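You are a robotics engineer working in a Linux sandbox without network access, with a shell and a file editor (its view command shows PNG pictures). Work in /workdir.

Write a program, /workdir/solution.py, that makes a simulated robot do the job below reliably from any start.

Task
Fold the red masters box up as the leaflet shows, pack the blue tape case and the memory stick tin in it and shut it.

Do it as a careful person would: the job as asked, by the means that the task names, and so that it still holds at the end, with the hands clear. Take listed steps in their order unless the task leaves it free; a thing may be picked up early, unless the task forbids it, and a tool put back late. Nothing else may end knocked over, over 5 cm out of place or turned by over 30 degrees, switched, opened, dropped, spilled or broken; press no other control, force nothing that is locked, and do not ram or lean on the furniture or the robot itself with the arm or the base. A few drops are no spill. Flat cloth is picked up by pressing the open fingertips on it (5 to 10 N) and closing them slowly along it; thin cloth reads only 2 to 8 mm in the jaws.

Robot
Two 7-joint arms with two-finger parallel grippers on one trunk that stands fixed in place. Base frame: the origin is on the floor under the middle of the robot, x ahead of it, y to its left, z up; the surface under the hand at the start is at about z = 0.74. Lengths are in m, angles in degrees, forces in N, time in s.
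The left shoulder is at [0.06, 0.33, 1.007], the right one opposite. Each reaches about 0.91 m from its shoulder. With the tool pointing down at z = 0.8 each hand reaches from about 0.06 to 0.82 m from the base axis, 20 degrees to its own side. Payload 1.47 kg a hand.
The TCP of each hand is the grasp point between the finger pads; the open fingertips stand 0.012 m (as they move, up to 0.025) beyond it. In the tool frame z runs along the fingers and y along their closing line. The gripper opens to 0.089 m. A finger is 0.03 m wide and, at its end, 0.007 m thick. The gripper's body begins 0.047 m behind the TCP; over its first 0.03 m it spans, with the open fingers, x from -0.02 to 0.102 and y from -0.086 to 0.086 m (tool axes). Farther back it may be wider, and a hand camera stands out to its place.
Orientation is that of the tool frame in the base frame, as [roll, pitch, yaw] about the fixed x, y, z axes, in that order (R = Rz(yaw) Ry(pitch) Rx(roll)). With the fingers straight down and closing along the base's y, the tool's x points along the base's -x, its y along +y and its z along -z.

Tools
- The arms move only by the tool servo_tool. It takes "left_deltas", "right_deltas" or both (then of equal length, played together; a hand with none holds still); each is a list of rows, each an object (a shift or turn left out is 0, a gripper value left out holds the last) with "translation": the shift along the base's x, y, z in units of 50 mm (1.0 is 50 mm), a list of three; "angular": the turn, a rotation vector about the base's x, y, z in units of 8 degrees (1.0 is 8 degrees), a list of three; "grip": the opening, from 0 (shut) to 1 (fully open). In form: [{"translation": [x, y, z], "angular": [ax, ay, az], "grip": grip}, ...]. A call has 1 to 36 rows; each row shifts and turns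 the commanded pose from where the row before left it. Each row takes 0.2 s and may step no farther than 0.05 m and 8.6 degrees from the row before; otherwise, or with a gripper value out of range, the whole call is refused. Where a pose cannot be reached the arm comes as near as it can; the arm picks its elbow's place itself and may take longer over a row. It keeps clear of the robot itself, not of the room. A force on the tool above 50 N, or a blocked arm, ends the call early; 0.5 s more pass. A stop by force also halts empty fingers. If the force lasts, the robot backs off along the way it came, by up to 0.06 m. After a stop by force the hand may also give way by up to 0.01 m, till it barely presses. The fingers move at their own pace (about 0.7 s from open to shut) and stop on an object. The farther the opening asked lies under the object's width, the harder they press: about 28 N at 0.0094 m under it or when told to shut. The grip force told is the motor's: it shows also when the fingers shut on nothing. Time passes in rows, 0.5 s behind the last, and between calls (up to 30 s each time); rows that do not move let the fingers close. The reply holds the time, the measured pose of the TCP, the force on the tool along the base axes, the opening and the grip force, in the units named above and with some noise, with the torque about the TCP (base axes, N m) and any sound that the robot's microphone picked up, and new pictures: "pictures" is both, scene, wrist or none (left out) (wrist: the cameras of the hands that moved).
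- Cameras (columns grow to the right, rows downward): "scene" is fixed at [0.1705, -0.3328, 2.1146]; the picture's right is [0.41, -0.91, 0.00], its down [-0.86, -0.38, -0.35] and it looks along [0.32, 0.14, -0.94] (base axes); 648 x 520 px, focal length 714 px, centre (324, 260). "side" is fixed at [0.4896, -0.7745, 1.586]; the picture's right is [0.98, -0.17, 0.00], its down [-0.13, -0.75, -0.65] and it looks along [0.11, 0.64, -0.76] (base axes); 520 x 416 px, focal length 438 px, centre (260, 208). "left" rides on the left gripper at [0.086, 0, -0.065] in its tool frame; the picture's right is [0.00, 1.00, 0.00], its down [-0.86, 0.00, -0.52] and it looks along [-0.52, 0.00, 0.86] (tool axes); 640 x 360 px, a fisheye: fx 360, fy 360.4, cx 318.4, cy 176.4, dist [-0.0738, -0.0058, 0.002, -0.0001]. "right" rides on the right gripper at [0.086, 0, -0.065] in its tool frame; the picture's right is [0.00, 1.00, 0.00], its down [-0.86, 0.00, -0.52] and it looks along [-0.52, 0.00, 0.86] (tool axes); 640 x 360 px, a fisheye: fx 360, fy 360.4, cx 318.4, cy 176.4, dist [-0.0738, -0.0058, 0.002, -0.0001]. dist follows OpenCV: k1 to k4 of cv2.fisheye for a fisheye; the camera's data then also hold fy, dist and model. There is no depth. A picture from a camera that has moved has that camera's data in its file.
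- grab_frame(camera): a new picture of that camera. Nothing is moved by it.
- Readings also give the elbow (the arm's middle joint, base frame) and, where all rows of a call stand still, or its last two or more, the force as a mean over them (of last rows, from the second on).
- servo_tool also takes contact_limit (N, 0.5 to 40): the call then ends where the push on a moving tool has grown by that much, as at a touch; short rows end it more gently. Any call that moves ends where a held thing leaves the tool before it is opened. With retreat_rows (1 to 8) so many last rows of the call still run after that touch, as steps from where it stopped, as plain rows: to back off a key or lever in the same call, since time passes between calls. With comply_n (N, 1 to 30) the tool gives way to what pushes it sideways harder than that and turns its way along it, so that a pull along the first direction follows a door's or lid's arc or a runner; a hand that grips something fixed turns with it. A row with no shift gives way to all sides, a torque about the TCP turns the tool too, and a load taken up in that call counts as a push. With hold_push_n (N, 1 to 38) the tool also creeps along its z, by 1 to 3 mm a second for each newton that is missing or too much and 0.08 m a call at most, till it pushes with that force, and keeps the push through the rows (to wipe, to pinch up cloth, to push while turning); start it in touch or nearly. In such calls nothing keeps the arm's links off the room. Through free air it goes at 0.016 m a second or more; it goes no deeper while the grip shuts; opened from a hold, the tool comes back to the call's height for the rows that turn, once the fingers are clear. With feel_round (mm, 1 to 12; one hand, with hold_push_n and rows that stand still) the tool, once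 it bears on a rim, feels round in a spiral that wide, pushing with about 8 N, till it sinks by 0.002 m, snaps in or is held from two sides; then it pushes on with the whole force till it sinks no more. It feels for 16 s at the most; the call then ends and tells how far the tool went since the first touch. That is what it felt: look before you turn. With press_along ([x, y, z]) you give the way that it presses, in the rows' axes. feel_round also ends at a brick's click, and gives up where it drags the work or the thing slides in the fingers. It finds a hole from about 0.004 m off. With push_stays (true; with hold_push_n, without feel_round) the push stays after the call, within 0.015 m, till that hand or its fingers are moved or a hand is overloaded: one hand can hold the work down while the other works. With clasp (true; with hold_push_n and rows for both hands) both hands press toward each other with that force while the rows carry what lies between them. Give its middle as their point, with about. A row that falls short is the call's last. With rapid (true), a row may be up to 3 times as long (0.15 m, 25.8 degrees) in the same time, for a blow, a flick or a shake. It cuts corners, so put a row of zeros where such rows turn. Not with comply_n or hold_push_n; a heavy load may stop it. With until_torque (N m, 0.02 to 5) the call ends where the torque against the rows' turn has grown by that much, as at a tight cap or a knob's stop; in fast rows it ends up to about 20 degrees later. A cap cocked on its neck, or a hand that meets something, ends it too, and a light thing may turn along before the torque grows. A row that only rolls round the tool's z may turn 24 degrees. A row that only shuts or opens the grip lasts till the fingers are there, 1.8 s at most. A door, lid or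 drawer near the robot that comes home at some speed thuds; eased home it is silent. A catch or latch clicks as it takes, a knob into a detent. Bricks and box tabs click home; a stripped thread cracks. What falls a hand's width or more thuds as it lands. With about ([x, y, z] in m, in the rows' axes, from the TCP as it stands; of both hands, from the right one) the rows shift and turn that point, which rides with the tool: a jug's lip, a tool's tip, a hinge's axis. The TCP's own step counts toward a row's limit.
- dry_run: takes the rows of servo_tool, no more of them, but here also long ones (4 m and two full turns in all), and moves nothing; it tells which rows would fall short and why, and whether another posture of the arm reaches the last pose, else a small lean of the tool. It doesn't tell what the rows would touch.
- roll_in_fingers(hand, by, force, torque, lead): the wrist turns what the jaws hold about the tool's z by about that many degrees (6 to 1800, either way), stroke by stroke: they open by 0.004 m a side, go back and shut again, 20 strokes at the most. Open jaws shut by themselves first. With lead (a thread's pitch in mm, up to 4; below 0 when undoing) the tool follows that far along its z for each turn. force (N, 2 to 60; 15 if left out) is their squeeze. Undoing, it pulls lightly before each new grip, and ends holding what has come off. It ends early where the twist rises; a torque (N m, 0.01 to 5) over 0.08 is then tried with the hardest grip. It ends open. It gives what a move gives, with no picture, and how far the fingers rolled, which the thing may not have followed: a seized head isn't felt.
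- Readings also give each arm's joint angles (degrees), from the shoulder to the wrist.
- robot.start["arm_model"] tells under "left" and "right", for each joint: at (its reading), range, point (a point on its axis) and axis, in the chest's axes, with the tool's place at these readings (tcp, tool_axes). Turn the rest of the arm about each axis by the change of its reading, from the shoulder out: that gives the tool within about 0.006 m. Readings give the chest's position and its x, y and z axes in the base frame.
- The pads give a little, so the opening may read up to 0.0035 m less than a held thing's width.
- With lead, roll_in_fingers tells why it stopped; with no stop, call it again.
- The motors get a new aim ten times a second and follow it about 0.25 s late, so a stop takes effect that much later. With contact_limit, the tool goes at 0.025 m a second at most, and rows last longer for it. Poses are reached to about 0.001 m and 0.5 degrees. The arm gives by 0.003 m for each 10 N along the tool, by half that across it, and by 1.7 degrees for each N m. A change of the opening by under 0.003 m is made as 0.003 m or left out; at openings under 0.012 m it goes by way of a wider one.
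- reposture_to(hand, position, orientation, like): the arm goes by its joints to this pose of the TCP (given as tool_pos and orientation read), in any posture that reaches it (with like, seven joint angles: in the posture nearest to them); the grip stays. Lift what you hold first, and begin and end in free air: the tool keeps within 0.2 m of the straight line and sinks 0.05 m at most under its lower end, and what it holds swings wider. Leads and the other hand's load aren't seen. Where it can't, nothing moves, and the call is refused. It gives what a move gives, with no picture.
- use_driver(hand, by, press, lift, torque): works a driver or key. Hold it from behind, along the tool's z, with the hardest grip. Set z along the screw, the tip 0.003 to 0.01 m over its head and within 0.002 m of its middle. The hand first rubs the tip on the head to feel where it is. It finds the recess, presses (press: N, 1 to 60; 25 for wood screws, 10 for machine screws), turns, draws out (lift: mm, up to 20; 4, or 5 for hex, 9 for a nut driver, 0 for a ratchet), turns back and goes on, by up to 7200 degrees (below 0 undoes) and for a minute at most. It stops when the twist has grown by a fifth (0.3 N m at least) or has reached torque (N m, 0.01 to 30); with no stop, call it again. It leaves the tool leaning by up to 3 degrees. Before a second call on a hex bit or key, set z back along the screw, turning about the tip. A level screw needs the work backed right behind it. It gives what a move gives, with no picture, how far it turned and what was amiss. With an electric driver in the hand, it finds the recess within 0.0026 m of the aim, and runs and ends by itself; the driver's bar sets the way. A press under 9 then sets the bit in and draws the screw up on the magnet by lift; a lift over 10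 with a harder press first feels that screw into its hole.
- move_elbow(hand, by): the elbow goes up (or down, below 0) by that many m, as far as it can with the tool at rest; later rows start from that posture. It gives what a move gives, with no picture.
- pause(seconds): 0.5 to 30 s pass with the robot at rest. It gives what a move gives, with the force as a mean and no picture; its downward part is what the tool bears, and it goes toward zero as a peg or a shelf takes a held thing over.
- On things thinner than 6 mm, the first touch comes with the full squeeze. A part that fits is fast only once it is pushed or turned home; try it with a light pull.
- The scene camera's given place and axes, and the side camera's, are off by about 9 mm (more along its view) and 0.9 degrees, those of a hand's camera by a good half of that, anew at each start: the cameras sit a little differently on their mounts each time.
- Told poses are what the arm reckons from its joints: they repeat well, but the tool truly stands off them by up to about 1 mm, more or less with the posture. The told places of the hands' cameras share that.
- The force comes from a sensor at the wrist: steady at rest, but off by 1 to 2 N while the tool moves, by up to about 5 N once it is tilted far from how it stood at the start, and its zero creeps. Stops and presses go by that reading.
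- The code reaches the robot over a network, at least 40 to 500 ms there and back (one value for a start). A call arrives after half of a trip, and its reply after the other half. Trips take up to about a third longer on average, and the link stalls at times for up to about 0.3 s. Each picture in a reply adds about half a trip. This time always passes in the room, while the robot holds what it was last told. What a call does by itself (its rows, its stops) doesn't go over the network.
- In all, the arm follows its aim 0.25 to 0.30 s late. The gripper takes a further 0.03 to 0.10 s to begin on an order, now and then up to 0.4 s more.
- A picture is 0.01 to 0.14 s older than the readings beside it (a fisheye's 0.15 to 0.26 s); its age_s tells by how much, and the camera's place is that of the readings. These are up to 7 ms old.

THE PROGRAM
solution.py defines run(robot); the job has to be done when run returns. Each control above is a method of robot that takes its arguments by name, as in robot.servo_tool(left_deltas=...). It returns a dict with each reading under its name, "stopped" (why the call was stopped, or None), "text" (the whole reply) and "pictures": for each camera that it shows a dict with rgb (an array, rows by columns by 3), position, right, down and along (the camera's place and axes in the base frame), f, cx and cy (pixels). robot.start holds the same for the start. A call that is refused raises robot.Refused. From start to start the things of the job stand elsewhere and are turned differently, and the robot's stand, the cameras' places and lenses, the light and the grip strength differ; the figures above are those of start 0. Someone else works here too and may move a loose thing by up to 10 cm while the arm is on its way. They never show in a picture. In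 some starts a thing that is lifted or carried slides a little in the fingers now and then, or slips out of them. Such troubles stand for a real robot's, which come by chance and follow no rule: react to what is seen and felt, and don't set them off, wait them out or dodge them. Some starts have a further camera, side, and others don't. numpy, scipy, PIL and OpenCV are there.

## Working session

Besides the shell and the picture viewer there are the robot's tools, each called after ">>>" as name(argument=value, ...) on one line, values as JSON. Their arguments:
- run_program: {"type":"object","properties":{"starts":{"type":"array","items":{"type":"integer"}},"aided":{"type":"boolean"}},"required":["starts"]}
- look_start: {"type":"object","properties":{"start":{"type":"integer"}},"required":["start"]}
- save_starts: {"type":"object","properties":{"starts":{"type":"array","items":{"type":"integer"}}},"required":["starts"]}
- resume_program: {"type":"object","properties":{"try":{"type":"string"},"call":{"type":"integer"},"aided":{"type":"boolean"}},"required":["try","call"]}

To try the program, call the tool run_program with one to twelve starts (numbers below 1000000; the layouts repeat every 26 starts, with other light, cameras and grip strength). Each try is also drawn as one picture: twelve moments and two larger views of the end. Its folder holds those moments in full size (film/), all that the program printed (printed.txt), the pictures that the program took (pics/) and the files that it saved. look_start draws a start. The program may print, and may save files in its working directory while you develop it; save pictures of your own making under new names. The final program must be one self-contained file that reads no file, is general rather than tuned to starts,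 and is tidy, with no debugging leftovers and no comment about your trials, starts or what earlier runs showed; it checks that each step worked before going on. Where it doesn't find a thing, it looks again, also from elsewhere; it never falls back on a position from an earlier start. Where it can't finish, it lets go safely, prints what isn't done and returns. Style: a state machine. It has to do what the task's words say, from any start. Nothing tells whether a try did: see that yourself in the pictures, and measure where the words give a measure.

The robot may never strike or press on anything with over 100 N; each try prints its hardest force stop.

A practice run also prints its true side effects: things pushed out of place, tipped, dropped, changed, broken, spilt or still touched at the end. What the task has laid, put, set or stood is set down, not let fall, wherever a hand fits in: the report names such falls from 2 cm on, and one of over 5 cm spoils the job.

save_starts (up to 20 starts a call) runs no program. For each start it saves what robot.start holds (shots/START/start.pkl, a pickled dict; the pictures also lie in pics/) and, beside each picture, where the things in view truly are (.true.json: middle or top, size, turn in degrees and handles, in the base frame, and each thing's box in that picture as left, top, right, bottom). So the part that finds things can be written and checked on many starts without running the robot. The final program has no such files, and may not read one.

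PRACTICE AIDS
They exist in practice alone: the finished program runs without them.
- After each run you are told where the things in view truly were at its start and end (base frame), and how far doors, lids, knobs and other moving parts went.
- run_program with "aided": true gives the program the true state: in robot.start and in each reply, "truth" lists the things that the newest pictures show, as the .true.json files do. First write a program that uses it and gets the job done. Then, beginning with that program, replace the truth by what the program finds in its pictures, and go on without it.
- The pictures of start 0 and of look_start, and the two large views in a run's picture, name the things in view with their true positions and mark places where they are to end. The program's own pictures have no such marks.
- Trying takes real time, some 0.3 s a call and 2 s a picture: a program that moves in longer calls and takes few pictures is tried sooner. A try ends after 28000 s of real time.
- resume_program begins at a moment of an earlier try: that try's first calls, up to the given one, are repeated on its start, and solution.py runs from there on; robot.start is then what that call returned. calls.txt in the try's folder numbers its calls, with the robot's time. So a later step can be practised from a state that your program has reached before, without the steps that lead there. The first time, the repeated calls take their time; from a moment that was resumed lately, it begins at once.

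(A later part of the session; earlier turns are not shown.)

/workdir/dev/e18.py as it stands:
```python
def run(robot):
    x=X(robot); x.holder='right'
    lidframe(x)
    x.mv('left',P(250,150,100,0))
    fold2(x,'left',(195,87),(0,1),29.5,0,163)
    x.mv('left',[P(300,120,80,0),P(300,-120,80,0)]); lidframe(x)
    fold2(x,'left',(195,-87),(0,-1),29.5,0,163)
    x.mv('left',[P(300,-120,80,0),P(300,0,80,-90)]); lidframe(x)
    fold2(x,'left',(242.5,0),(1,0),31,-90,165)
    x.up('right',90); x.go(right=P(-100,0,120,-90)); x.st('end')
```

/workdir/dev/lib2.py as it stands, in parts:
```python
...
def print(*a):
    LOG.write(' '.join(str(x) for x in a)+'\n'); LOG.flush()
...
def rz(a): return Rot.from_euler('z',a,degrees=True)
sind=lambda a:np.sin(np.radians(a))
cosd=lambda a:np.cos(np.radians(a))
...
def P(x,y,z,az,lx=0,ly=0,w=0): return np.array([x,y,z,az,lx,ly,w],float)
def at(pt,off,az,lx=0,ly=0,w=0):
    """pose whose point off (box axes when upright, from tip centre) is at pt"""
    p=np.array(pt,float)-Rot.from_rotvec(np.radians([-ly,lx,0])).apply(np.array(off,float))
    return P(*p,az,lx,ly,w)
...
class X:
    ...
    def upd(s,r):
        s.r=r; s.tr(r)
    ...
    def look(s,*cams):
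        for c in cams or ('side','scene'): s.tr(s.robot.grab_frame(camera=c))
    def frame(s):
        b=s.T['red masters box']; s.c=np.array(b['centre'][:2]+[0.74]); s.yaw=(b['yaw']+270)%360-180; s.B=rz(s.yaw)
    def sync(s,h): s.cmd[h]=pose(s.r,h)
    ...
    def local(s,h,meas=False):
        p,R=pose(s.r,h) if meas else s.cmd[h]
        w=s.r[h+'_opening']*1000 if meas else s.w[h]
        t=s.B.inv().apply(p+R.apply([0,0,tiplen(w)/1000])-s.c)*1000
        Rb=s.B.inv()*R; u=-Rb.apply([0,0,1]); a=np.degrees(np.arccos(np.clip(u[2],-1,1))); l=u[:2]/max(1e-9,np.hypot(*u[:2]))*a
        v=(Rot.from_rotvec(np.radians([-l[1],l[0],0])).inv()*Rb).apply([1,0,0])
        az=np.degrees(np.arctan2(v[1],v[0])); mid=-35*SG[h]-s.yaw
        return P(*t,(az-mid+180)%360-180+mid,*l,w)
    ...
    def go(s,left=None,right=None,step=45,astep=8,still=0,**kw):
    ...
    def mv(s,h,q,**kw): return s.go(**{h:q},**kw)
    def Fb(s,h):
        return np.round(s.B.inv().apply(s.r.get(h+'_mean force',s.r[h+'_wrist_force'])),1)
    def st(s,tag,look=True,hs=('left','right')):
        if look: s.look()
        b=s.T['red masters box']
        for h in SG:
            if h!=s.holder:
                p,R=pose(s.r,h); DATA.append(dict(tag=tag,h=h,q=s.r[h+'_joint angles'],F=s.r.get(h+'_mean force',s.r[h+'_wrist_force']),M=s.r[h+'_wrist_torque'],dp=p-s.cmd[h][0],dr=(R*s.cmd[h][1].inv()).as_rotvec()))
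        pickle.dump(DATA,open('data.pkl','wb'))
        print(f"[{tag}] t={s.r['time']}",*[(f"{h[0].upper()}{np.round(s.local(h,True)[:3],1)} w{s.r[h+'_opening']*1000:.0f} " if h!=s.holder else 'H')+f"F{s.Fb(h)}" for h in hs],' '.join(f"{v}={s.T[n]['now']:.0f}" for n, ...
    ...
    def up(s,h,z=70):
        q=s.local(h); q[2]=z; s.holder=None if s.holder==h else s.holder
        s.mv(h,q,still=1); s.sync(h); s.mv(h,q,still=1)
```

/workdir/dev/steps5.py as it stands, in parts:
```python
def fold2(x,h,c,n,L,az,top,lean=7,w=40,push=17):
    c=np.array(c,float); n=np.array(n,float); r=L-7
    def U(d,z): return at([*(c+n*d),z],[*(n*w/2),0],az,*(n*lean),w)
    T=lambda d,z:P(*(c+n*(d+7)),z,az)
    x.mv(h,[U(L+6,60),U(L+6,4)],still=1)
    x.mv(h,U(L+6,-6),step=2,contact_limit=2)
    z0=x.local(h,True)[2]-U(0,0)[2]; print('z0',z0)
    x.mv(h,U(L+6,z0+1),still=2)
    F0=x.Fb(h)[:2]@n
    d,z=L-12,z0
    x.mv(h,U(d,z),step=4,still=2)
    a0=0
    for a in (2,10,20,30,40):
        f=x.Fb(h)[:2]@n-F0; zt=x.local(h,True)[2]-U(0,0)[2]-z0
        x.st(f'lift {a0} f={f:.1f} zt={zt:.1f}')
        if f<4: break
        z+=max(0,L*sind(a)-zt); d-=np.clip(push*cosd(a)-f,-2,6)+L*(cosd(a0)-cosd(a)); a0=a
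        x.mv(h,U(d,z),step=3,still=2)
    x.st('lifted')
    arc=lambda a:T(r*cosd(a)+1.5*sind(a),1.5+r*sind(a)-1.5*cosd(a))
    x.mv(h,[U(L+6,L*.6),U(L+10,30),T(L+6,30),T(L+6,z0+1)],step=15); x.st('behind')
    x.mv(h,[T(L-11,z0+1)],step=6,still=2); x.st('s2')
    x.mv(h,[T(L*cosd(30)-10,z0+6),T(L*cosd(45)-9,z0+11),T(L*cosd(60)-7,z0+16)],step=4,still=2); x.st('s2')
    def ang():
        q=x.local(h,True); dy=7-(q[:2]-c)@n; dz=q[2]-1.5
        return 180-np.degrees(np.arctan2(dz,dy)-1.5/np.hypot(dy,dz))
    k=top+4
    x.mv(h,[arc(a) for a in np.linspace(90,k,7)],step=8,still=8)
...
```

```bash
cd /workdir
python3 - <<'EOF'
s=open('/workdir/dev/steps5.py').read()
a=s.index("    x.mv(h,[U(L+6,60)"); b=s.index("    arc=lambda")
new='''    x.mv(h,[U(L+6,60),U(L+6,4)],still=2)
    F0=x.Fb(h); z=-1.5; d=L+6
    for i in range(9):
        x.mv(h,U(d,z),step=3,still=2)
        F=x.Fb(h)-F0; f=F[:2]@n; z+=np.clip((F[2]-5)*0.4,-1.5,1.5)
        print(f'  d={d-L:.1f} z={z:.1f}',F,x.local(h,True)[2]-U(0,0)[2])
        if f>push-1.5: break
        d-=8 if i==0 else min(4,push-f)
    z0=x.local(h,True)[2]-U(0,0)[2]; z+=0.4*min(F[2],5)
    a0=0
    for a in (6,14,22,30,38):
        f=x.Fb(h)[:2]@n-F0[:2]@n; zt=x.local(h,True)[2]-U(0,0)[2]-z0
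        x.st(f'lift {a0} f={f:.1f} zt={zt:.1f}')
        if f<4: break
        z+=max(0,L*sind(a)-zt); d-=np.clip(push*cosd(a)-f+1,-2,6)+L*(cosd(a0)-cosd(a)); a0=a
        x.mv(h,U(d,z),step=3,still=2)
    x.st('lifted'); z0=0.5
'''
s=s[:a]+new+s[b:]
s=s.replace('push=17','push=15')
open('/workdir/dev/steps5.py','w').write(s)
EOF
cat dev/lib2.py dev/steps4.py dev/steps5.py dev/e18.py > solution.py
```

```text
(no output)
```

>>> resume_program(try="046_start25", call=318, aided=true)

```text
start 25: the program ran to its end; ended at 523 s after 147 calls; force stops 0; side effects: none; picture: runs/049_start25/film.png
truly, at the start (base frame, m): red masters box middle [0.56, -0.007, 0.741], turned -96.0 degrees; blue tape case middle [0.416, 0.279, 0.748], turned -84.0 degrees; red masters box inside top [0.562, -0.007, 0.743], turned -96.0 degrees; memory stick tin middle [0.495, -0.238, 0.748], turned -86.0 degrees; red masters box right front ear middle [0.458, -0.108, 0.741], turned to 0.0 degrees (shut 90.0, open 0.0); red masters box right side middle [0.549, -0.117, 0.741], turned to 0.0 degrees (shut 90.0, open 0.0); red masters box right back ear middle [0.639, -0.126, 0.741], turned to 0.0 degrees (shut 90.0, open 0.0); red masters box left front ear middle [0.479, 0.112, 0.741], turned to 0.0 degrees (shut 90.0, open 0.0); red masters box front wall middle [0.469, 0.002, 0.741], turned to -0.0 degrees (shut 90.0, open 0.0); red masters box wall top middle [0.447, 0.004, 0.741], turned to 0.0 degrees (shut 90.0, open 0.0); red masters box inner wall middle [0.425, 0.006, 0.741], turned to 0.0 degrees (shut 90.0, open 0.0); red masters box left side middle [0.571, 0.103, 0.741], turned to 0.0 degrees (shut 90.0, open 0.0); red masters box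 back wall middle [0.65, -0.016, 0.741], turned to 0.0 degrees (shut 90.0, open 0.0); red masters box right lid wing middle [0.728, -0.125, 0.741], turned to 0.0 degrees (shut 90.0, open 0.0); red masters box left back ear middle [0.66, 0.094, 0.741], turned to 0.0 degrees (shut 90.0, open 0.0); box leaflet middle [0.776, -0.38, 0.873], turned -74.0 degrees
truly, at the end (base frame, m): red masters box middle [0.526, -0.022, 0.741], turned 0.0 degrees; blue tape case middle [0.48, 0.413, 0.748], turned -85.0 degrees; red masters box inside top [0.526, -0.02, 0.743], turned 0.0 degrees; memory stick tin middle [0.495, -0.238, 0.748], turned -86.0 degrees; red masters box lid flap middle [0.524, 0.2, 0.822], turned to 96.1 degrees (shut 90.0, open 0.0); red masters box wall top middle [0.526, -0.091, 0.78], turned to 83.0 degrees (shut 90.0, open 0.0); red masters box lid middle [0.525, 0.146, 0.783], turned to 0.1 degrees (shut 90.0, open 0.0); red masters box front wall middle [0.526, -0.094, 0.761], turned to 89.2 degrees (shut 90.0, open 0.0); red masters box inner wall middle [0.526, -0.087, 0.762], turned to 95.8 degrees (shut 90.0, open 0.0); red masters box right lid wing middle [0.61, 0.143, 0.796], turned to 96.2 degrees (shut 90.0, open 0.0); red masters box left lid wing middle [0.438, 0.142, 0.797], turned to 90.2 degrees (shut 90.0, open 0.0); red masters box right side middle [0.617, -0.021, 0.761], turned to 89.7 degrees (shut 90.0, open 0.0); red masters box left side middle [0.434, -0.023, 0.761], turned to 89.6 degrees (shut 90.0, open 0.0); red masters box back wall middle [0.525, 0.067, 0.749], turned to 23.1 degrees (shut 90.0, open 0.0); red masters box right back ear middle [0.595, 0.05, 0.76], turned to 82.2 degrees (shut 90.0, open 0.0); red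 masters box left back ear middle [0.455, 0.049, 0.76], turned to 81.6 degrees (shut 90.0, open 0.0)
truly, parts that move: red masters box right front ear turns from 90 (shut) to 0 (open) degrees: 0 at the start, 0 to 0 on the way, 0 at the end; red masters box right side turns from 90 (shut) to 0 (open) degrees: 0 at the start, 0 to 89.7 on the way, 89.7 at the end; red masters box right back ear turns from 90 (shut) to 0 (open) degrees: 0 at the start, 0 to 82.2 on the way, 82.2 at the end; red masters box left front ear turns from 90 (shut) to 0 (open) degrees: 0 at the start, 0 to 0 on the way, 0 at the end; red masters box front wall turns from 90 (shut) to 0 (open) degrees: -0 at the start, -0 to 89.2 on the way, 89.2 at the end; red masters box wall top turns from 90 (shut) to 0 (open) degrees: 0 at the start, 0 to 83 on the way, 83 at the end; red masters box inner wall turns from 90 (shut) to 0 (open) degrees: 0 at the start, 0 to 95.8 on the way, 95.8 at the end; red masters box left side turns from 90 (shut) to 0 (open) degrees: 0 at the start, 0 to 89.6 on the way, 89.6 at the end
```

```bash
cd /workdir && ./L 150 | sed 's/HF\[[^]]*\]//; s/\[[^]]*\] 1.0 22//'
```

```text
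/workdir/runs/049_start25
[ 0.52 -0.02  0.74] 91.0
  d=6.0 z=-0.9 [1.9 1.4 6.6] 1.020265243391342
  d=-2.0 z=0.1 [-0.1  6.6  7.4] 0.5016212285416524
  d=-6.0 z=1.3 [ 0.3 10.6  8. ] 0.4494059594839097
  d=-10.0 z=1.8 [ 1.8 12.9  6.3] 0.5702746272508588
  d=-12.1 z=2.7 [ 1.6 15.   7.3] 0.5421015931270237
[lift 0 f=15.0 zt=0.0] t=382.1 L[196.7  92.3   3. ] w43 F[ 1.5 14.8  7.3]  LS=90 RS=90 LB=82 RB=82 FW=89 WT=83 BW=22 [ 7. -2. 28.] 1
[lift 6 f=11.6 zt=2.5] t=384.6 L[197.7  90.4   5.5] w42 F[ 1.5 11.4 -0.9]  LW=5 
[lift 14 f=14.3 zt=5.3] t=386.9 L[198.3  88.    8.3] w42 F[ 2.9 14.1 -1.2]  LW=11 
[lift 22 f=13.9 zt=12.2] t=389.3 L[198.3  85.6  15.2] w42 F[ 2.6 13.7  0. ]  LW=25 
[lift 30 f=13.6 zt=16.7] t=391.4 L[198.5  83.2  19.7] w42 F[ 3.2 13.4  2.2]  LW=35 
[lifted] t=393.4 L[198.3  81.3  21.7] w42 F[ 4.  14.2  4.5]  LW=40 
[behind] t=396.1 L[195.4 128.2   1.4] w0 F[0.  0.  0.4]  LW=17 
[s2] t=398.5 L[195.6 122.6   0.3] w0 F[-0.  18.7  8.4]  LW=13 [ 7. -5. 28.] 0.0 22
[s2] t=401.4 L[196.3 104.9  20.6] w0 F[ 4.4 14.8 15.1]  LW=66 [ 7. -6. 28.] 0.0 22
[top 160.4] t=405.9 L[195.2  69.3  11.9] w0 F[-0.2  0.7  6.6]  LW=147 [ 7. -6. 28.] 0.0 22
[top 163.5] t=408.6 L[195.1  68.3  10.7] w0 F[-0.1  0.1  6.2]  LW=152 [ 7. -6. 28.] 0.0 22
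[top 163.7] t=412.9 L[195.1  68.3  10.6] w0 F[-0.2 -0.1  6. ]   [ 7. -6. 28.] 0.0 22
[done] t=416.6 L[195.7 121.2  69.7] w0 F[-0.1  0.   0.1]  LW=90 [ 7. -6. 28.] 0.0 22
[ 0.53 -0.02  0.74] 90.0
  d=6.0 z=-2.1 [0.9 0.4 3.5] 0.46484106391837887
  d=-2.0 z=-2.7 [ 0.6 -1.9  3.5] 0.7962345638620896
  d=-6.0 z=-3.6 [ 0.3 -5.4  2.7] 0.7881066508366876
  d=-10.0 z=-5.1 [ -0.9 -11.7   0.2] 0.7702746272509478
  d=-13.3 z=-6.6 [ -1.5 -16.5   0.3] 0.858269657063774
[lift 0 f=16.5 zt=0.0] t=431.6 L[195.4 -94.    3.3] w43 F[ -1.8 -16.7   0.2]  RW=1 [ 5.  0. 28.] 0.0 22
[lift 6 f=15.7 zt=0.9] t=433.6 L[195.5 -94.    4.2] w43 F[ -1.5 -15.9  -0. ]  RW=3 [ 5.  0. 28.] 0.0 22
[lift 14 f=15.0 zt=6.5] t=435.9 L[195.4 -93.1   9.8] w43 F[ -1.6 -15.2  -1.2]  RW=13 [ 6.  0. 28.] 0.0 22
[lift 22 f=14.3 zt=10.8] t=438.1 L[195.6 -91.7  14.1] w43 F[ -1.4 -14.5  -0.4]  RW=22 [ 6.  0. 28.] 0.0 22
[lift 30 f=12.5 zt=15.5] t=440.2 L[195.5 -89.3  18.8] w42 F[ -0.9 -12.7   1.5]  RW=33 [ 6.  0. 28.] 0.0 22
[lifted] t=442.5 L[195.6 -86.9  22.4] w42 F[ -0.5 -11.6   2.8]  RW=41 [ 6.  0. 28.] 0.0 22
[behind] t=445.2 L[ 195.8 -129.7    0.8] w0 F[-0.1  0.2  0.1]  RW=18 [ 6.  0. 28.] 0.0 22
[s2] t=447.5 L[ 195.9 -123.9   11.2] w0 F[ -0.7 -15.1   5.3]  RW=38 [ 6.  0. 28.] 0.0 22
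[s2] t=450.4 L[ 195.6 -106.    20.3] w0 F[ 0.1 -5.3  3.2]  RW=80 [ 6.  0. 28.] 0.0 22
[top 153.1] t=455.0 L[194.9 -75.5  12.6] w0 F[-0.1 -1.   5.9]  RW=148 [ 6.  0. 28.] 0.0 22
[top 165.0] t=457.7 L[194.6 -73.7   8.5] w0 F[0.1 0.2 5.8]  RW=162 [ 6.  0. 28.] 0.0 22
[top 166.1] t=462.0 L[194.6 -73.6   8.1] w0 F[-0.1  0.   5.3]  RW=163 [ 6.  0. 28.] 0.0 22
[done] t=465.8 L[ 195.3 -122.3   70.8] w0 F[ 0.   0.  -0.1]  RW=96 [ 6.  0. 28.] 0.0 22
[ 0.53 -0.02  0.74] 90.0
  d=6.0 z=-2.0 [-0.3  1.2  3.7] 0.5745565459576865
  d=-2.0 z=-1.9 [2.7 0.3 5.4] 0.9154518686313597
  d=-6.0 z=-1.6 [5.1 0.8 5.6] 0.8684023004675447
  d=-10.0 z=-1.1 [9.2 1.5 6.2] 0.7343338708974558
  d=-14.0 z=-1.1 [13.4  1.7  5.1] 0.5916315350922998
  d=-15.6 z=-0.9 [16.   2.2  5.5] 0.5933551206142731
[lift 0 f=16.0 zt=0.0] t=482.5 L[249.9  -1.5   3. ] w43 F[16.   2.   5.5]   [ 6.  0. 28.] 0.0 22
[lift 6 f=15.8 zt=2.7] t=484.6 L[250.1  -1.4   5.7] w43 F[15.8 -0.8 -0.2]  FL=5 [ 6.  0. 28.] 0.0 22
[lift 14 f=15.3 zt=7.5] t=486.7 L[249.3  -1.6  10.5] w43 F[15.3 -1.7 -1.1]  FL=14 [ 6.  0. 28.] 0.0 22
[lift 22 f=14.5 zt=12.4] t=488.9 L[247.3  -1.4  15.4] w43 F[14.5 -0.8  0.6]  FL=25 [ 6.  0. 28.] 0.0 22
[lift 30 f=12.9 zt=16.8] t=491.0 L[244.8  -1.5  19.8] w42 F[12.9 -0.4  2.2]  FL=35 [ 6.  0. 28.] 0.0 22
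[lifted] t=493.1 L[242.6  -1.3  22.7] w42 F[12.9  0.4  4.3]  FL=42 [ 6.  0. 28.] 0.0 22
[behind] t=495.9 L[286.5  -0.2   1.7] w0 F[ 0.2 -0.2  0.1]  FL=18 [ 6.  0. 28.] 0.0 22
[s2] t=498.2 L[284.2  -0.4   2.3] w0 F[20.2  3.1  4.8]  FL=20 [ 6.  0. 28.] 0.0 22
[s2] t=501.1 L[260.3  -1.3  16.2] w0 F[ 3.9 -2.  -0.5]  FL=84 [ 6.  0. 28.] 0.0 22
[top 160.2] t=505.7 L[229.8  -1.8  10.2] w0 F[8.  1.4 6.5]  FL=156 [ 6.  0. 28.] 0.0 22
[top 164.8] t=508.4 L[229.5  -2.1   8.5] w0 F[7.  0.9 6.5]  FL=162 [ 6.  0. 28.] 0.0 22
[top 164.9] t=512.7 L[229.4  -2.1   8.5] w0 F[6.9 0.9 6.4]   [ 6.  0. 28.] 0.0 22
[done] t=516.5 L[277.2  -0.2  70. ] w0 F[-0.1 -0.1 -0.1]  FL=96 [ 6.  0. 28.] 0.0 22
[end] t=521.9 L[277.1  -0.4  69.6] w0 F[-0.2 -0.  -0.1] R[-100.3   -0.3  121. ] w0 F[-0.3 -1.7  0.1] BW=23 [-1. -0.  1.] 0.0 0
```

```bash
cd /workdir
tail -1 runs/049_start25/calls.txt
cat > dev/e20.py <<'EOF'
def run(robot):
    x=X(robot); x.look(); x.frame()
    h='right'
    W=lambda z:at([-69,0,z],[-5,0,0],90,-35,0,0)
    x.mv(h,[P(-110,0,120,0),P(-110,0,100,90,-35),W(60),W(44)],still=1)
    r=x.robot.servo_tool(right_deltas=[{'translation':[0,0,0]}]*10,hold_push_n=15,push_stays=True,press_along=[0,0,-1])
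    x.upd(r); x.sync(h); x.holder=h; print(x.local(h,True)); x.st('hold')
    l=15
    T=lambda p,l=l:at([p[0],0,p[1]],[-15,0,0],0,l,0,0)
    def C(a): return np.array([71.5+172.5*cosd(a)+1.5*sind(a),1.5+172.5*sind(a)-1.5*cosd(a)])-25*np.array([sind(l),cosd(l)])
    def F(b,a,r): t=a+b; return np.array([71.5+38.1*cosd(b)+r*cosd(t)+1.5*sind(t),1.5+38.1*sind(b)+r*sind(t)-1.5*cosd(t)])
    x.mv('left',[T(C(23)+[20,70]),T(C(23)+[15,-5])])
    for aa in ((25,30,35),(40,45,50),(55,60,65,70,75)):
        x.mv('left',[T(C(a)) for a in aa],step=10,still=1); x.st(f'raise {aa[-1]}')
    for aa in ((0,),(10,20),(30,40),(50,60),(70,)):
        x.mv('left',[T(F(89,a,110)) for a in aa],step=10,still=1); x.st(f'lid {aa[-1]}')
    x.look('left','right')
    for b,a in ((86,76),(84,82),(84,87),(86,90),(89,90),(90,91)):
        x.mv('left',T(F(b,a,110)),step=4,still=1); x.st(f'lid {b} {a}')
    x.mv('left',T(F(90,90,110)+[0,10]),step=4,still=1); x.st('up10')
    x.mv('left',T(F(90,90,110)+[30,60]),step=10,still=1); x.st('up60')
EOF
cat dev/lib2.py dev/e20.py > solution.py
```

```text
465 522.4 s grab_frame
```

>>> resume_program(try="049_start25", call=465, aided=true)

```text
start 25: the program ran to its end; ended at 574 s after 57 calls; force stops 0; side effects: mb box roll is still touched; mb box lid is still touched; picture: runs/050_start25/film.png
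truly, at the start (base frame, m): red masters box middle [0.56, -0.007, 0.741], turned -96.0 degrees; blue tape case middle [0.416, 0.279, 0.748], turned -84.0 degrees; red masters box inside top [0.562, -0.007, 0.743], turned -96.0 degrees; memory stick tin middle [0.495, -0.238, 0.748], turned -86.0 degrees; red masters box right front ear middle [0.458, -0.108, 0.741], turned to 0.0 degrees (shut 90.0, open 0.0); red masters box right side middle [0.549, -0.117, 0.741], turned to 0.0 degrees (shut 90.0, open 0.0); red masters box right back ear middle [0.639, -0.126, 0.741], turned to 0.0 degrees (shut 90.0, open 0.0); red masters box left front ear middle [0.479, 0.112, 0.741], turned to 0.0 degrees (shut 90.0, open 0.0); red masters box front wall middle [0.469, 0.002, 0.741], turned to -0.0 degrees (shut 90.0, open 0.0); red masters box wall top middle [0.447, 0.004, 0.741], turned to 0.0 degrees (shut 90.0, open 0.0); red masters box inner wall middle [0.425, 0.006, 0.741], turned to 0.0 degrees (shut 90.0, open 0.0); red masters box left side middle [0.571, 0.103, 0.741], turned to 0.0 degrees (shut 90.0, open 0.0); red masters box back wall middle [0.65, -0.016, 0.741], turned to 0.0 degrees (shut 90.0, open 0.0); red masters box right lid wing middle [0.728, -0.125, 0.741], turned to 0.0 degrees (shut 90.0, open 0.0); red masters box left back ear middle [0.66, 0.094, 0.741], turned to 0.0 degrees (shut 90.0, open 0.0); box leaflet middle [0.776, -0.38, 0.873], turned -74.0 degrees
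truly, at the end (base frame, m): red masters box middle [0.53, -0.024, 0.741], turned 0.0 degrees; blue tape case middle [0.48, 0.413, 0.748], turned -85.0 degrees; red masters box inside top [0.53, -0.022, 0.743], turned 0.0 degrees; memory stick tin middle [0.495, -0.238, 0.748], turned -86.0 degrees; red masters box wall top middle [0.53, -0.091, 0.779], turned to 89.7 degrees (shut 90.0, open 0.0); red masters box front wall middle [0.53, -0.095, 0.761], turned to 90.7 degrees (shut 90.0, open 0.0); red masters box lid middle [0.53, 0.001, 0.817], turned to 66.0 degrees (shut 90.0, open 0.0); red masters box lid flap middle [0.53, -0.06, 0.843], turned to 96.3 degrees (shut 90.0, open 0.0); red masters box left front ear middle [0.462, -0.092, 0.761], turned to 90.1 degrees (shut 90.0, open 0.0); red masters box left lid wing middle [0.443, -0.009, 0.808], turned to 90.1 degrees (shut 90.0, open 0.0); red masters box right lid wing middle [0.616, -0.009, 0.807], turned to 96.1 degrees (shut 90.0, open 0.0); red masters box back wall middle [0.53, 0.052, 0.76], turned to 78.5 degrees (shut 90.0, open 0.0); red masters box left side middle [0.438, -0.023, 0.761], turned to 89.1 degrees (shut 90.0, open 0.0); red masters box right side middle [0.622, -0.024, 0.761], turned to 89.3 degrees (shut 90.0, open 0.0); red masters box left back ear middle [0.46, 0.045, 0.761], turned to 88.4 degrees (shut 90.0, open 0.0); red masters box right back ear middle [0.6, 0.045, 0.761], turned to 88.5 degrees (shut 90.0, open 0.0)
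truly, parts that move: red masters box right front ear turns from 90 (shut) to 0 (open) degrees: 0 at the start, 0 to 0 on the way, 0 at the end; red masters box right side turns from 90 (shut) to 0 (open) degrees: 0 at the start, 0 to 89.7 on the way, 89.3 at the end; red masters box right back ear turns from 90 (shut) to 0 (open) degrees: 0 at the start, 0 to 90.1 on the way, 88.5 at the end; red masters box left front ear turns from 90 (shut) to 0 (open) degrees: 0 at the start, 0 to 90.1 on the way, 90.1 at the end; red masters box front wall turns from 90 (shut) to 0 (open) degrees: -0 at the start, -0 to 90.7 on the way, 90.7 at the end; red masters box wall top turns from 90 (shut) to 0 (open) degrees: 0 at the start, 0 to 89.7 on the way, 89.7 at the end; red masters box inner wall turns from 90 (shut) to 0 (open) degrees: 0 at the start, 0 to 95.6 on the way, 89.2 at the end; red masters box left side turns from 90 (shut) to 0 (open) degrees: 0 at the start, 0 to 89.6 on the way, 89.1 at the end
```

```bash
cd /workdir && ./L 190
```

```text
/workdir/runs/050_start25
[-63.73   0.48  42.78  90.26 -35.5    0.05   0.  ]
[hold] t=532.4 L[278.6  -0.7  69.6] w0 F[-0.  -0.1  0.1] HF[-1.6  1.6 13.6] LS=90 RS=90 LB=82 RB=82 FW=90 WT=83 BW=23 LW=90 RW=96 FL=96 [1. 0. 1.] 0.0 0
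[raise 35] t=538.9 L[222.2   0.5  72. ] w0 F[ 0.  -0.1  0. ] HF[-1.4  1.1 14.4] LB=83 IW=96 BW=33 LID=2 [1. 0. 1.] 0.0 0
[raise 50] t=541.6 L[191.8   0.9 105.1] w0 F[0.7 0.  0.2] HF[-1.2  1.  14.4] LB=85 RB=85 BW=46 LID=5 [1. 0. 2.] 0.0 0
[raise 75] t=545.2 L[126.4   0.8 139.7] w0 F[ 0.7 -0.4  0. ] HF[-1.4  0.9 14.2] LB=87 RB=88 BW=67 LID=9 [ 1. -1.  2.] 0.0 1
[lid 0] t=547.5 L[ 90.6   0.7 145.6] w0 F[ 0.6 -0.6 -0.1] HF[-1.6  0.7 14.1] LB=89 RB=89 BW=81 [ 1. -1.  3.] 0.0 1
[lid 20] t=549.8 L[ 53.4   0.5 140.5] w0 F[ 1.4 -0.2  0.6] HF[-1.3  0.4 14. ] LB=90 RB=90 BW=91 LID=17 [ 1. -1.  3.] 0.0 1
[lid 40] t=552.2 L[ 19.2   0.8 122. ] w0 F[ 1.3 -0.3  0.6] HF[-1.4  0.3 14.1] LID=38 [ 1. -1.  2.] 0.0 0
[lid 60] t=554.5 L[-6.1  0.9 93.8] w0 F[ 0.7 -0.4  0.9] HF[-1.1 -0.  13.8] LID=58 [ 1. -1.  2.] 0.0 0
[lid 70] t=556.4 L[-13.8   0.8  77.1] w0 F[2.5 1.  3.6] HF[-1.9  1.8 16. ] LID=68 [ 1. -1.  2.] 0.0 0
[lid 86 76] t=558.9 L[-14.8   1.1  70.9] w0 F[-0.2  0.2  1.4] HF[-2.   1.8 16.4] LF=90 LID=71 FL=103 [ 1. -1.  1.] 0.0 0
[lid 84 82] t=560.8 L[-15.6   0.9  64.5] w0 F[-0.2 -0.3  2.6] HF[-1.8  1.1 14.5] LID=75 FL=104 [ 1. -1.  1.] 0.0 0
[lid 84 87] t=563.0 L[-16.    0.9  58.3] w0 F[3.9 2.9 9.6] HF[-1.8  0.9 14. ] BW=90 LID=80 FL=114 [ 1. -1.  1.] 0.0 0
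[lid 86 90] t=565.1 L[-16.9   0.8  56.5] w0 F[ 9.8  9.9 23.1] HF[-1.1 -1.  14.3] WT=84 IW=95 BW=91 FL=127 [ 1. -1.  1.] 0.0 0
[lid 89 90] t=567.1 L[-19.4  -1.9  56.1] w0 F[11.8 10.2 28.3] HF[-5.1 -1.2 15.4] WT=87 IW=92 FL=132 [-2. -4.  1.] 0.0 0
[lid 90 91] t=568.8 L[-19.5  -2.   55.9] w0 F[13.7 12.1 35.1] HF[-5.1 -1.2 14.7] WT=89 IW=90 [-2. -4.  1.] 0.0 0
[up10] t=570.9 L[-19.5  -2.2  56.3] w0 F[ 8.8  3.8 16.3] HF[-5.5 -0.5 15.7]  [-2. -4.  1.] 0.0 0
[up60] t=573.7 L[ 7.1  1.1 97.7] w0 F[-0.4 -0.5  0.3] HF[-3.6 -0.8 15.9] LB=88 FW=91 BW=78 LID=66 FL=96 [-2. -4.  1.] 0.0 0
```

```bash
cd /workdir && ls runs/050_start25/film runs/050_start25/pics | head -70 | tr '\n' ' '; python3 - <<'EOF'
import cv2,glob,numpy as np
d='/workdir/runs/050_start25/'
fs=sorted(glob.glob(d+'pics/*_side.png'))
ims=[cv2.resize(cv2.imread(f)[90:290,130:370],None,fx=1.7,fy=1.7,interpolation=cv2.INTER_CUBIC) for f in fs[7:16]]
a=np.vstack([np.hstack(ims[i:i+3]) for i in (0,3,6)])
r=[cv2.imread(f) for f in sorted(glob.glob(d+'pics/*_left.png')+glob.glob(d+'pics/*_right.png'))][-2:]
b=cv2.resize(np.hstack(r),(a.shape[1],344))
cv2.imwrite('/workdir/v/a.png',np.vstack([a[:680],b]))
EOF
```

```text
runs/050_start25/film: 00_369s.png 01_413s.png 02_487s.png 03_522s.png 04_533s.png 05_546s.png 06_550s.png 07_557s.png 08_561s.png 09_566s.png 10_571s.png 11_574s.png  runs/050_start25/pics: 521_scene.json 521_scene.png 522_side.json 522_side.png 523_scene.json 523_scene.png 526_side.json 526_side.png 527_scene.json 527_scene.png 530_side.json 530_side.png 531_scene.json 531_scene.png 533_side.json 533_side.png 534_scene.json 534_scene.png 536_side.json 536_side.png 537_scene.json 537_scene.png 539_side.json 539_side.png 540_scene.json 540_scene.png 542_side.json 542_side.png 543_scene.json 543_scene.png 545_side.json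 545_side.png 546_scene.json 546_scene.png 548_side.json 548_side.png 549_scene.json 549_scene.png 551_side.json 551_side.png 552_scene.json 552_scene.png 553_left.json 553_left.png 554_right.json 554_right.png 556_side.json 556_side.png 557_scene.json 557_scene.png 559_side.json 559_side.png 560_scene.json 560_scene.png 562_side.json 
```

View /workdir/v/a.png

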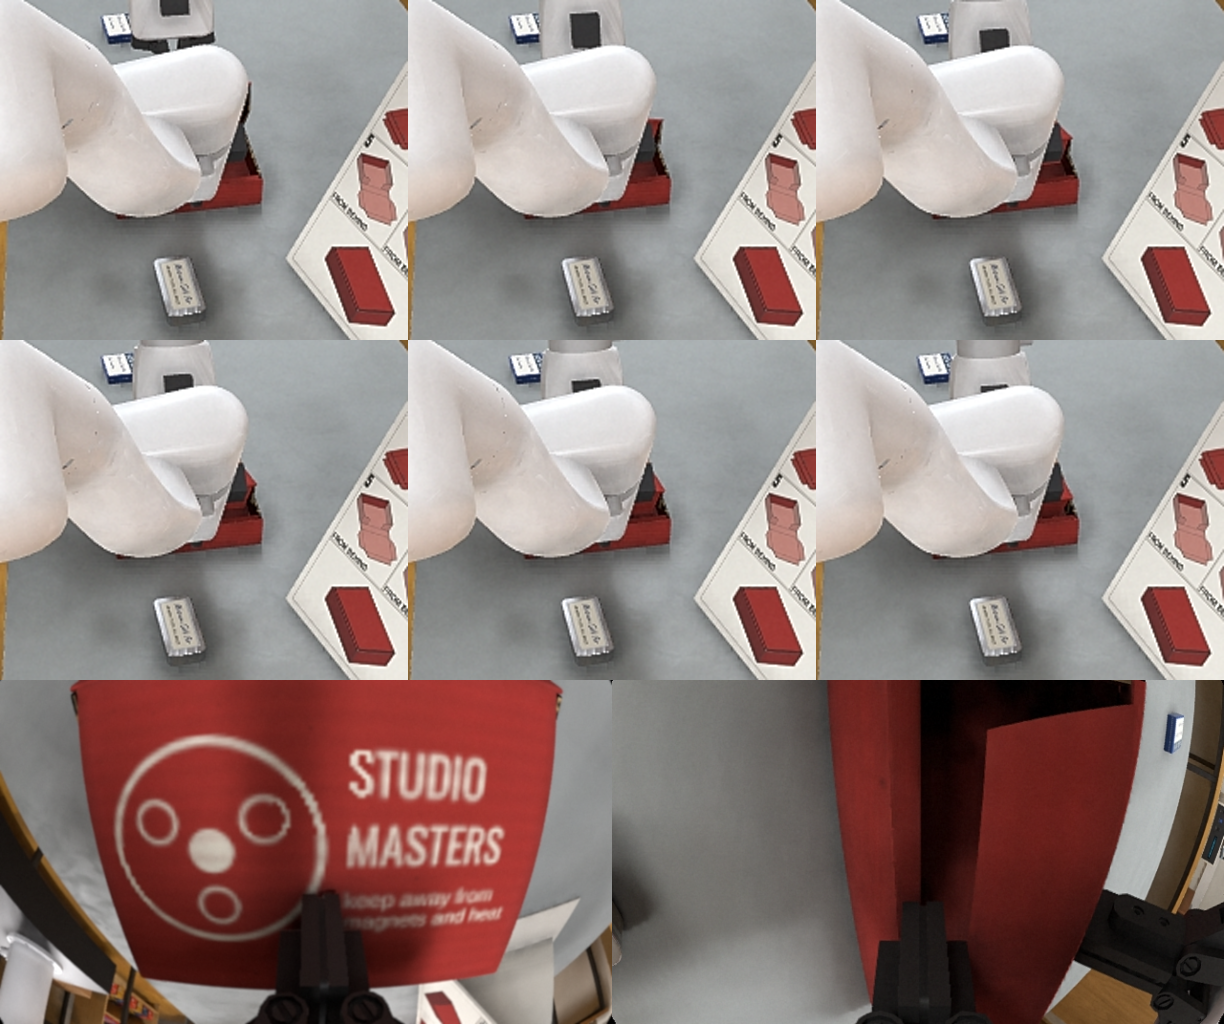

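```bash
cd /workdir
cat > dev/e20.py <<'EOF'
def run(robot):
    x=X(robot); x.look(); x.frame()
    h='right'
    W=lambda z:P(-73,0,z,-180,-20)
    x.mv(h,[W(120),W(60),W(44)],still=1)
    r=x.robot.servo_tool(right_deltas=[{'translation':[0,0,0]}]*10,hold_push_n=15,push_stays=True,press_along=[0,0,-1])
    x.upd(r); x.sync(h); print(x.local(h,True)); x.st('hold')
    l=15
    T=lambda p,l=l:at([p[0],0,p[1]],[-15,0,0],0,l,0,0)
    def C(a): return np.array([71.5+172.5*cosd(a)+1.5*sind(a),1.5+172.5*sind(a)-1.5*cosd(a)])-25*np.array([sind(l),cosd(l)])
    def F(b,a,r): t=a+b; return np.array([71.5+38.1*cosd(b)+r*cosd(t)+1.5*sind(t),1.5+38.1*sind(b)+r*sind(t)-1.5*cosd(t)])
    x.mv('left',[T(C(23)+[20,70]),T(C(23)+[15,-5])])
    x.mv('left',[T(C(a)) for a in range(25,76,5)]+[T(F(89,a,110)) for a in range(0,61,10)],step=10,still=1); x.st('lid 60')
    for a in (70,75,78,81):
        x.mv('left',T(F(90,a,110)),step=4,still=1); x.st(f'lid {a}')
    x.look('left','right')
    x.mv(h,[P(-76,0,47,-180,-20),P(-95,0,52,-180,-20),P(-150,0,90,-180,-20)],step=5); x.st('away')
    for a in (84,87,89,90,91,92,93):
        x.mv('left',T(F(90,a,110),np.interp(a,[81,89],[15,0])),step=4,still=2); x.st(f'lid {a}')
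    x.mv('left',T(F(90,90,110)+[0,5],0),step=4,still=1); x.st('up5')
    x.mv('left',T(F(90,90,110)+[0,100],0),step=10,still=1); x.st('up100')
    x.upd(robot.pause(seconds=10)); x.look('left','right'); x.st('end')
EOF
cat dev/lib2.py dev/e20.py > solution.py
```

```text
(no output)
```

>>> resume_program(try="049_start25", call=465, aided=true)

```text
start 25: the program ran to its end; ended at 590 s after 60 calls; force stops 0; side effects: none; picture: runs/051_start25/film.png
truly, at the start (base frame, m): red masters box middle [0.56, -0.007, 0.741], turned -96.0 degrees; blue tape case middle [0.416, 0.279, 0.748], turned -84.0 degrees; red masters box inside top [0.562, -0.007, 0.743], turned -96.0 degrees; memory stick tin middle [0.495, -0.238, 0.748], turned -86.0 degrees; red masters box right front ear middle [0.458, -0.108, 0.741], turned to 0.0 degrees (shut 90.0, open 0.0); red masters box right side middle [0.549, -0.117, 0.741], turned to 0.0 degrees (shut 90.0, open 0.0); red masters box right back ear middle [0.639, -0.126, 0.741], turned to 0.0 degrees (shut 90.0, open 0.0); red masters box left front ear middle [0.479, 0.112, 0.741], turned to 0.0 degrees (shut 90.0, open 0.0); red masters box front wall middle [0.469, 0.002, 0.741], turned to -0.0 degrees (shut 90.0, open 0.0); red masters box wall top middle [0.447, 0.004, 0.741], turned to 0.0 degrees (shut 90.0, open 0.0); red masters box inner wall middle [0.425, 0.006, 0.741], turned to 0.0 degrees (shut 90.0, open 0.0); red masters box left side middle [0.571, 0.103, 0.741], turned to 0.0 degrees (shut 90.0, open 0.0); red masters box back wall middle [0.65, -0.016, 0.741], turned to 0.0 degrees (shut 90.0, open 0.0); red masters box right lid wing middle [0.728, -0.125, 0.741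], turned to 0.0 degrees (shut 90.0, open 0.0); red masters box left back ear middle [0.66, 0.094, 0.741], turned to 0.0 degrees (shut 90.0, open 0.0); box leaflet middle [0.776, -0.38, 0.873], turned -74.0 degrees
truly, at the end (base frame, m): red masters box middle [0.528, -0.024, 0.741], turned 1.0 degrees; blue tape case middle [0.48, 0.413, 0.748], turned -85.0 degrees; red masters box inside top [0.528, -0.022, 0.743], turned 1.0 degrees; memory stick tin middle [0.495, -0.238, 0.748], turned -86.0 degrees; red masters box lid flap middle [0.527, 0.019, 0.893], turned to 96.1 degrees (shut 90.0, open 0.0); red masters box wall top middle [0.528, -0.093, 0.78], turned to 83.0 degrees (shut 90.0, open 0.0); red masters box front wall middle [0.528, -0.096, 0.761], turned to 89.2 degrees (shut 90.0, open 0.0); red masters box lid middle [0.527, 0.052, 0.835], turned to 55.1 degrees (shut 90.0, open 0.0); red masters box inner wall middle [0.528, -0.089, 0.762], turned to 95.8 degrees (shut 90.0, open 0.0); red masters box left lid wing middle [0.44, 0.036, 0.834], turned to 90.1 degrees (shut 90.0, open 0.0); red masters box right lid wing middle [0.613, 0.038, 0.833], turned to 96.1 degrees (shut 90.0, open 0.0); red masters box left side middle [0.436, -0.025, 0.761], turned to 89.3 degrees (shut 90.0, open 0.0); red masters box right side middle [0.619, -0.023, 0.761], turned to 89.3 degrees (shut 90.0, open 0.0); red masters box back wall middle [0.527, 0.059, 0.757], turned to 51.9 degrees (shut 90.0, open 0.0); red masters box left back ear middle [0.457, 0.045, 0.761], turned to 85.9 degrees (shut 90.0, open 0.0); red masters box right back ear middle [0.597, 0.046, 0.761], turned to 86.0 degrees (shut 90.0, open 0.0)
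truly, parts that move: red masters box right front ear turns from 90 (shut) to 0 (open) degrees: 0 at the start, 0 to 0 on the way, 0 at the end; red masters box right side turns from 90 (shut) to 0 (open) degrees: 0 at the start, 0 to 89.7 on the way, 89.3 at the end; red masters box right back ear turns from 90 (shut) to 0 (open) degrees: 0 at the start, 0 to 90 on the way, 86 at the end; red masters box left front ear turns from 90 (shut) to 0 (open) degrees: 0 at the start, 0 to 89.5 on the way, 89.5 at the end; red masters box front wall turns from 90 (shut) to 0 (open) degrees: -0 at the start, -0 to 89.6 on the way, 89.2 at the end; red masters box wall top turns from 90 (shut) to 0 (open) degrees: 0 at the start, 0 to 83 on the way, 83 at the end; red masters box inner wall turns from 90 (shut) to 0 (open) degrees: 0 at the start, 0 to 95.8 on the way, 95.8 at the end; red masters box left side turns from 90 (shut) to 0 (open) degrees: 0 at the start, 0 to 89.6 on the way, 89.3 at the end
```

```bash
cd /workdir && ./L 190
```

```text
/workdir/runs/051_start25
[ -72.16   -0.62   39.9  -179.35  -20.4     0.06    0.  ]
[hold] t=529.9 L[278.7  -0.5  69.6] w0 F[-0.2 -0.  -0.1] R[-72.2  -0.6  39.9] w0 F[-1.7  3.  13.4] LS=90 RS=90 LF=90 LB=82 RB=82 FW=89 WT=83 IW=96 BW=23 LW=90 RW=96 FL=96 [ 1. -1.  1.] 1.0 0
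[lid 60] t=543.5 L[-6.1  0.8 93.5] w0 F[0.4 0.7 1. ] R[-72.1  -1.7  40.2] w0 F[-1.4  1.8 14.9] LB=90 BW=91 LID=58 [ 1. -2.  2.] 1.0 0
[lid 70] t=546.2 L[-16.2   1.2  74.3] w0 F[ 0.5 -0.1  0.9] R[-72.1  -1.8  40.2] w0 F[-1.4  1.8 14.8] LID=69 [ 1. -2.  2.] 1.0 0
[lid 75] t=548.4 L[-19.1   0.6  66.2] w0 F[-0.4 -0.6  1.8] R[-72.1  -1.8  40.2] w0 F[-1.4  1.7 14.9] LID=74 FL=105 [ 1. -2.  1.] 1.0 0
[lid 78] t=550.4 L[-20.1   0.8  61. ] w0 F[ 0.8 -0.4  2.4] R[-72.1  -1.8  40.2] w0 F[-1.4  1.7 14.9] LID=78 FL=106 [ 1. -2.  1.] 1.0 0
[lid 81] t=552.3 L[-21.2   0.9  56.1] w0 F[2.2 0.6 4.1] R[-72.1  -1.9  40.2] w0 F[-1.4  1.4 14.8] LID=81 FL=111 [ 1. -2.  1.] 1.0 0
[away] t=558.2 L[-21.9   1.   54.1] w0 F[-0.   0.3  1.3] R[-150.5    1.2   81.1] w0 F[ 0.  -1.5  0.3] RB=90 LID=83 FL=96 [ 0. -2.  1.] 1.0 0
[lid 84] t=560.3 L[-22.3   0.8  50. ] w0 F[-0.4 -0.   1.1] R[-150.3    1.4   80.7] w0 F[-0.1 -1.5  0.3] LID=85 [-1. -1.  1.] 1.0 0
[lid 87] t=562.5 L[-22.5   0.5  45.9] w0 F[-0.1  0.2  1.2] R[-150.3    1.4   80.7] w0 F[-0.1 -1.4  0.3] LID=87 [-1. -2.  1.] 1.0 0
[lid 89] t=564.6 L[-22.7   0.7  42.8] w0 F[-0.4  0.1  1. ] R[-150.3    1.3   80.7] w0 F[-0.2 -1.4  0.3] LID=88 [-1. -2.  1.] 1.0 0
[lid 90] t=566.5 L[-22.7   0.5  41.2] w0 F[-0.5 -0.1  1.2] R[-150.3    1.4   80.7] w0 F[-0.2 -1.4  0.3] LID=90 [-1. -2.  1.] 1.0 0
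[lid 91] t=568.4 L[-22.5   0.4  38.8] w0 F[-0.3 -0.2  1.2] R[-150.3    1.4   80.7] w0 F[-0.2 -1.5  0.4] LID=91 [-1. -2.  1.] 1.0 0
[lid 92] t=570.3 L[-22.6   0.6  37.1] w0 F[-0.1 -0.1  1.7] R[-150.3    1.4   80.7] w0 F[-0.3 -1.5  0.4] LID=92 [-1. -2.  1.] 1.0 0
[lid 93] t=572.3 L[-22.6   0.6  37. ] w0 F[0.5 0.8 4. ] R[-150.3    1.4   80.8] w0 F[-0.3 -1.5  0.4]  [-1. -2.  1.] 1.0 0
[up5] t=574.4 L[-23.1   0.5  45.8] w0 F[-0.3 -0.2  0.7] R[-150.3    1.4   80.7] w0 F[-0.2 -1.4  0.3] BW=90 LID=88 [-1. -2.  1.] 1.0 0
[up100] t=578.0 L[-23.    0.8 140.7] w0 F[ 0.  -0.2 -0.2] R[-150.3    1.3   80.7] w0 F[-0.3 -1.5  0.2] LB=86 BW=52 LID=55 [-2. -2.  1.] 1.0 0
[end] t=589.2 L[-22.9   0.8 140.3] w0 F[-0.2 -0.2 -0.2] R[-150.3    1.4   80.7] w0 F[-0.2 -1.4  0.3] RB=86 [-2. -2.  1.] 1.0 0
```

```bash
cd /workdir
cat > dev/steps6.py <<'EOF'
def lidframe(x):
    x.look(); t=x.T['lid']; x.yaw=90+(x.T['red masters box']['yaw']); x.B=rz(x.yaw); x.c=np.array(t['pivot'][:2]+[0.74])-x.B.apply([0.1096,0,0]); print(x.c,x.yaw)
def fold3(x,h,c,n,L,az,top,lean=7,w=40,push=15,wait=3):
    c=np.array(c,float); n=np.array(n,float); r=L-7
    def U(d,z): return at([*(c+n*d),z],[*(n*w/2),0],az,*(n*lean),w)
    T=lambda d,z:P(*(c+n*(d+7)),z,az)
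    x.mv(h,[U(L+6,60),U(L+6,4)],still=2)
    F0=x.Fb(h); z=-1.5; d=L+6
    for i in range(9):
        x.mv(h,U(d,z),step=3,still=2)
        F=x.Fb(h)-F0; f=F[:2]@n; z+=np.clip((F[2]-5)*0.4,-1.5,1.5)
        if f>push-1.5: break
        d-=8 if i==0 else min(4,push-f)
    z0=x.local(h,True)[2]-U(0,0)[2]; z+=0.4*min(F[2],5)
    a0=0
    for a in (7,15,24,34,45,56):
        F=x.Fb(h)-F0; f=F[:2]@n; zt=x.local(h,True)[2]-U(0,0)[2]-z0
        if f<4: break
        z+=max(0,L*sind(a)-zt); d-=np.clip(push*cosd(a)-f+1,-2,6)+L*(cosd(a0)-cosd(a)); a0=a
        x.mv(h,U(d,z),step=3,still=2)
        if a>30: x.st(f'lift {a0}')
    arc=lambda a:T(r*cosd(a)+1.5*sind(a),1.5+r*sind(a)-1.5*cosd(a))
    x.mv(h,[U(L+6,L*.7),U(L+10,30),T(L+6,30),T(L+6,4)],step=15); x.st('behind')
    x.mv(h,[T(L-4,4),T(L*cosd(45)-4,8),T(L*cosd(65)-3,16)],step=4,still=2); x.st('s2')
    zt=1.5+L*sind(top)-1.5*cosd(top); end=T(L*cosd(top)-6,zt)
    x.mv(h,[arc(a) for a in np.linspace(90,top-15,5)]+[end],step=6,still=4)
    for i in range(3):
        e=x.local(h,True)[2]-zt; x.st(f'top {e:.1f}')
        if e<0.6: break
        end[2]-=e; x.mv(h,end,still=3)
    if wait: x.upd(x.robot.pause(seconds=wait))
    x.mv(h,[arc(a) for a in np.linspace(top-10,70,5)]+[T(18,30),T(28,70)],step=10); x.st('done')
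def close(x):
    x.look(); x.frame()
    h='right'
    W=lambda z:P(-73,0,z,-180,-20)
    x.mv(h,[W(120),W(60),W(44)],still=1)
    r=x.robot.servo_tool(right_deltas=[{'translation':[0,0,0]}]*10,hold_push_n=15,push_stays=True,press_along=[0,0,-1])
    x.upd(r); x.sync(h); print(x.local(h,True)); x.st('hold')
    l=15
    T=lambda p,l=l:at([p[0],0,p[1]],[-15,0,0],0,l,0,0)
    def C(a): return np.array([71.5+172.5*cosd(a)+1.5*sind(a),1.5+172.5*sind(a)-1.5*cosd(a)])-25*np.array([sind(l),cosd(l)])
    def F(b,a,r): t=a+b; return np.array([71.5+38.1*cosd(b)+r*cosd(t)+1.5*sind(t),1.5+38.1*sind(b)+r*sind(t)-1.5*cosd(t)])
    x.mv('left',[T(C(23)+[40,70]),T(C(23)+[15,-5])])
    x.mv('left',[T(C(a)) for a in range(25,76,5)]+[T(F(89,a,110)) for a in range(0,21,10)],step=10,still=1); x.st('lid 20')
    for a in (30,40,50,60,65,70,75,78,81):
        x.mv('left',T(F(90,a,110)),step=6,still=1); x.st(f'lid {a}',hs=('left',))
    x.look('left','right')
    x.mv(h,[P(-76,0,47,-180,-20),P(-95,0,52,-180,-20),P(-150,0,90,-180,-20)],step=5); x.st('away')
    for a in (84,87,89,90,91,92,93):
        x.mv('left',T(F(90,a,110),np.interp(a,[81,89],[15,0])),step=4,still=2); x.st(f'lid {a}',hs=('left',))
    x.mv('left',T(F(90,90,110)+[0,5],0),step=4,still=1); x.st('up5')
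    x.mv('left',T(F(90,90,110)+[0,100],0),step=10,still=1); x.st('up100')
    x.upd(x.robot.pause(seconds=10)); x.look('left','right'); x.st('end')
EOF
cat > dev/e21.py <<'EOF'
def run(robot):
    x=X(robot); x.holder='right'
    lidframe(x)
    x.mv('left',P(250,150,100,0))
    fold3(x,'left',(195,87),(0,1),29.5,0,130)
    x.mv('left',[P(300,120,80,0),P(300,-120,80,0)]); lidframe(x)
    fold3(x,'left',(195,-87),(0,-1),29.5,0,130)
    x.mv('left',[P(300,-120,80,0),P(300,0,80,-90)]); lidframe(x)
    fold3(x,'left',(242.5,0),(1,0),31,-90,140)
    x.up('right',90); x.go(right=P(-100,0,120,-90)); x.st('end')
    close(x)
EOF
cat dev/lib2.py dev/steps6.py dev/e21.py > solution.py
```

```text
(no output)
```

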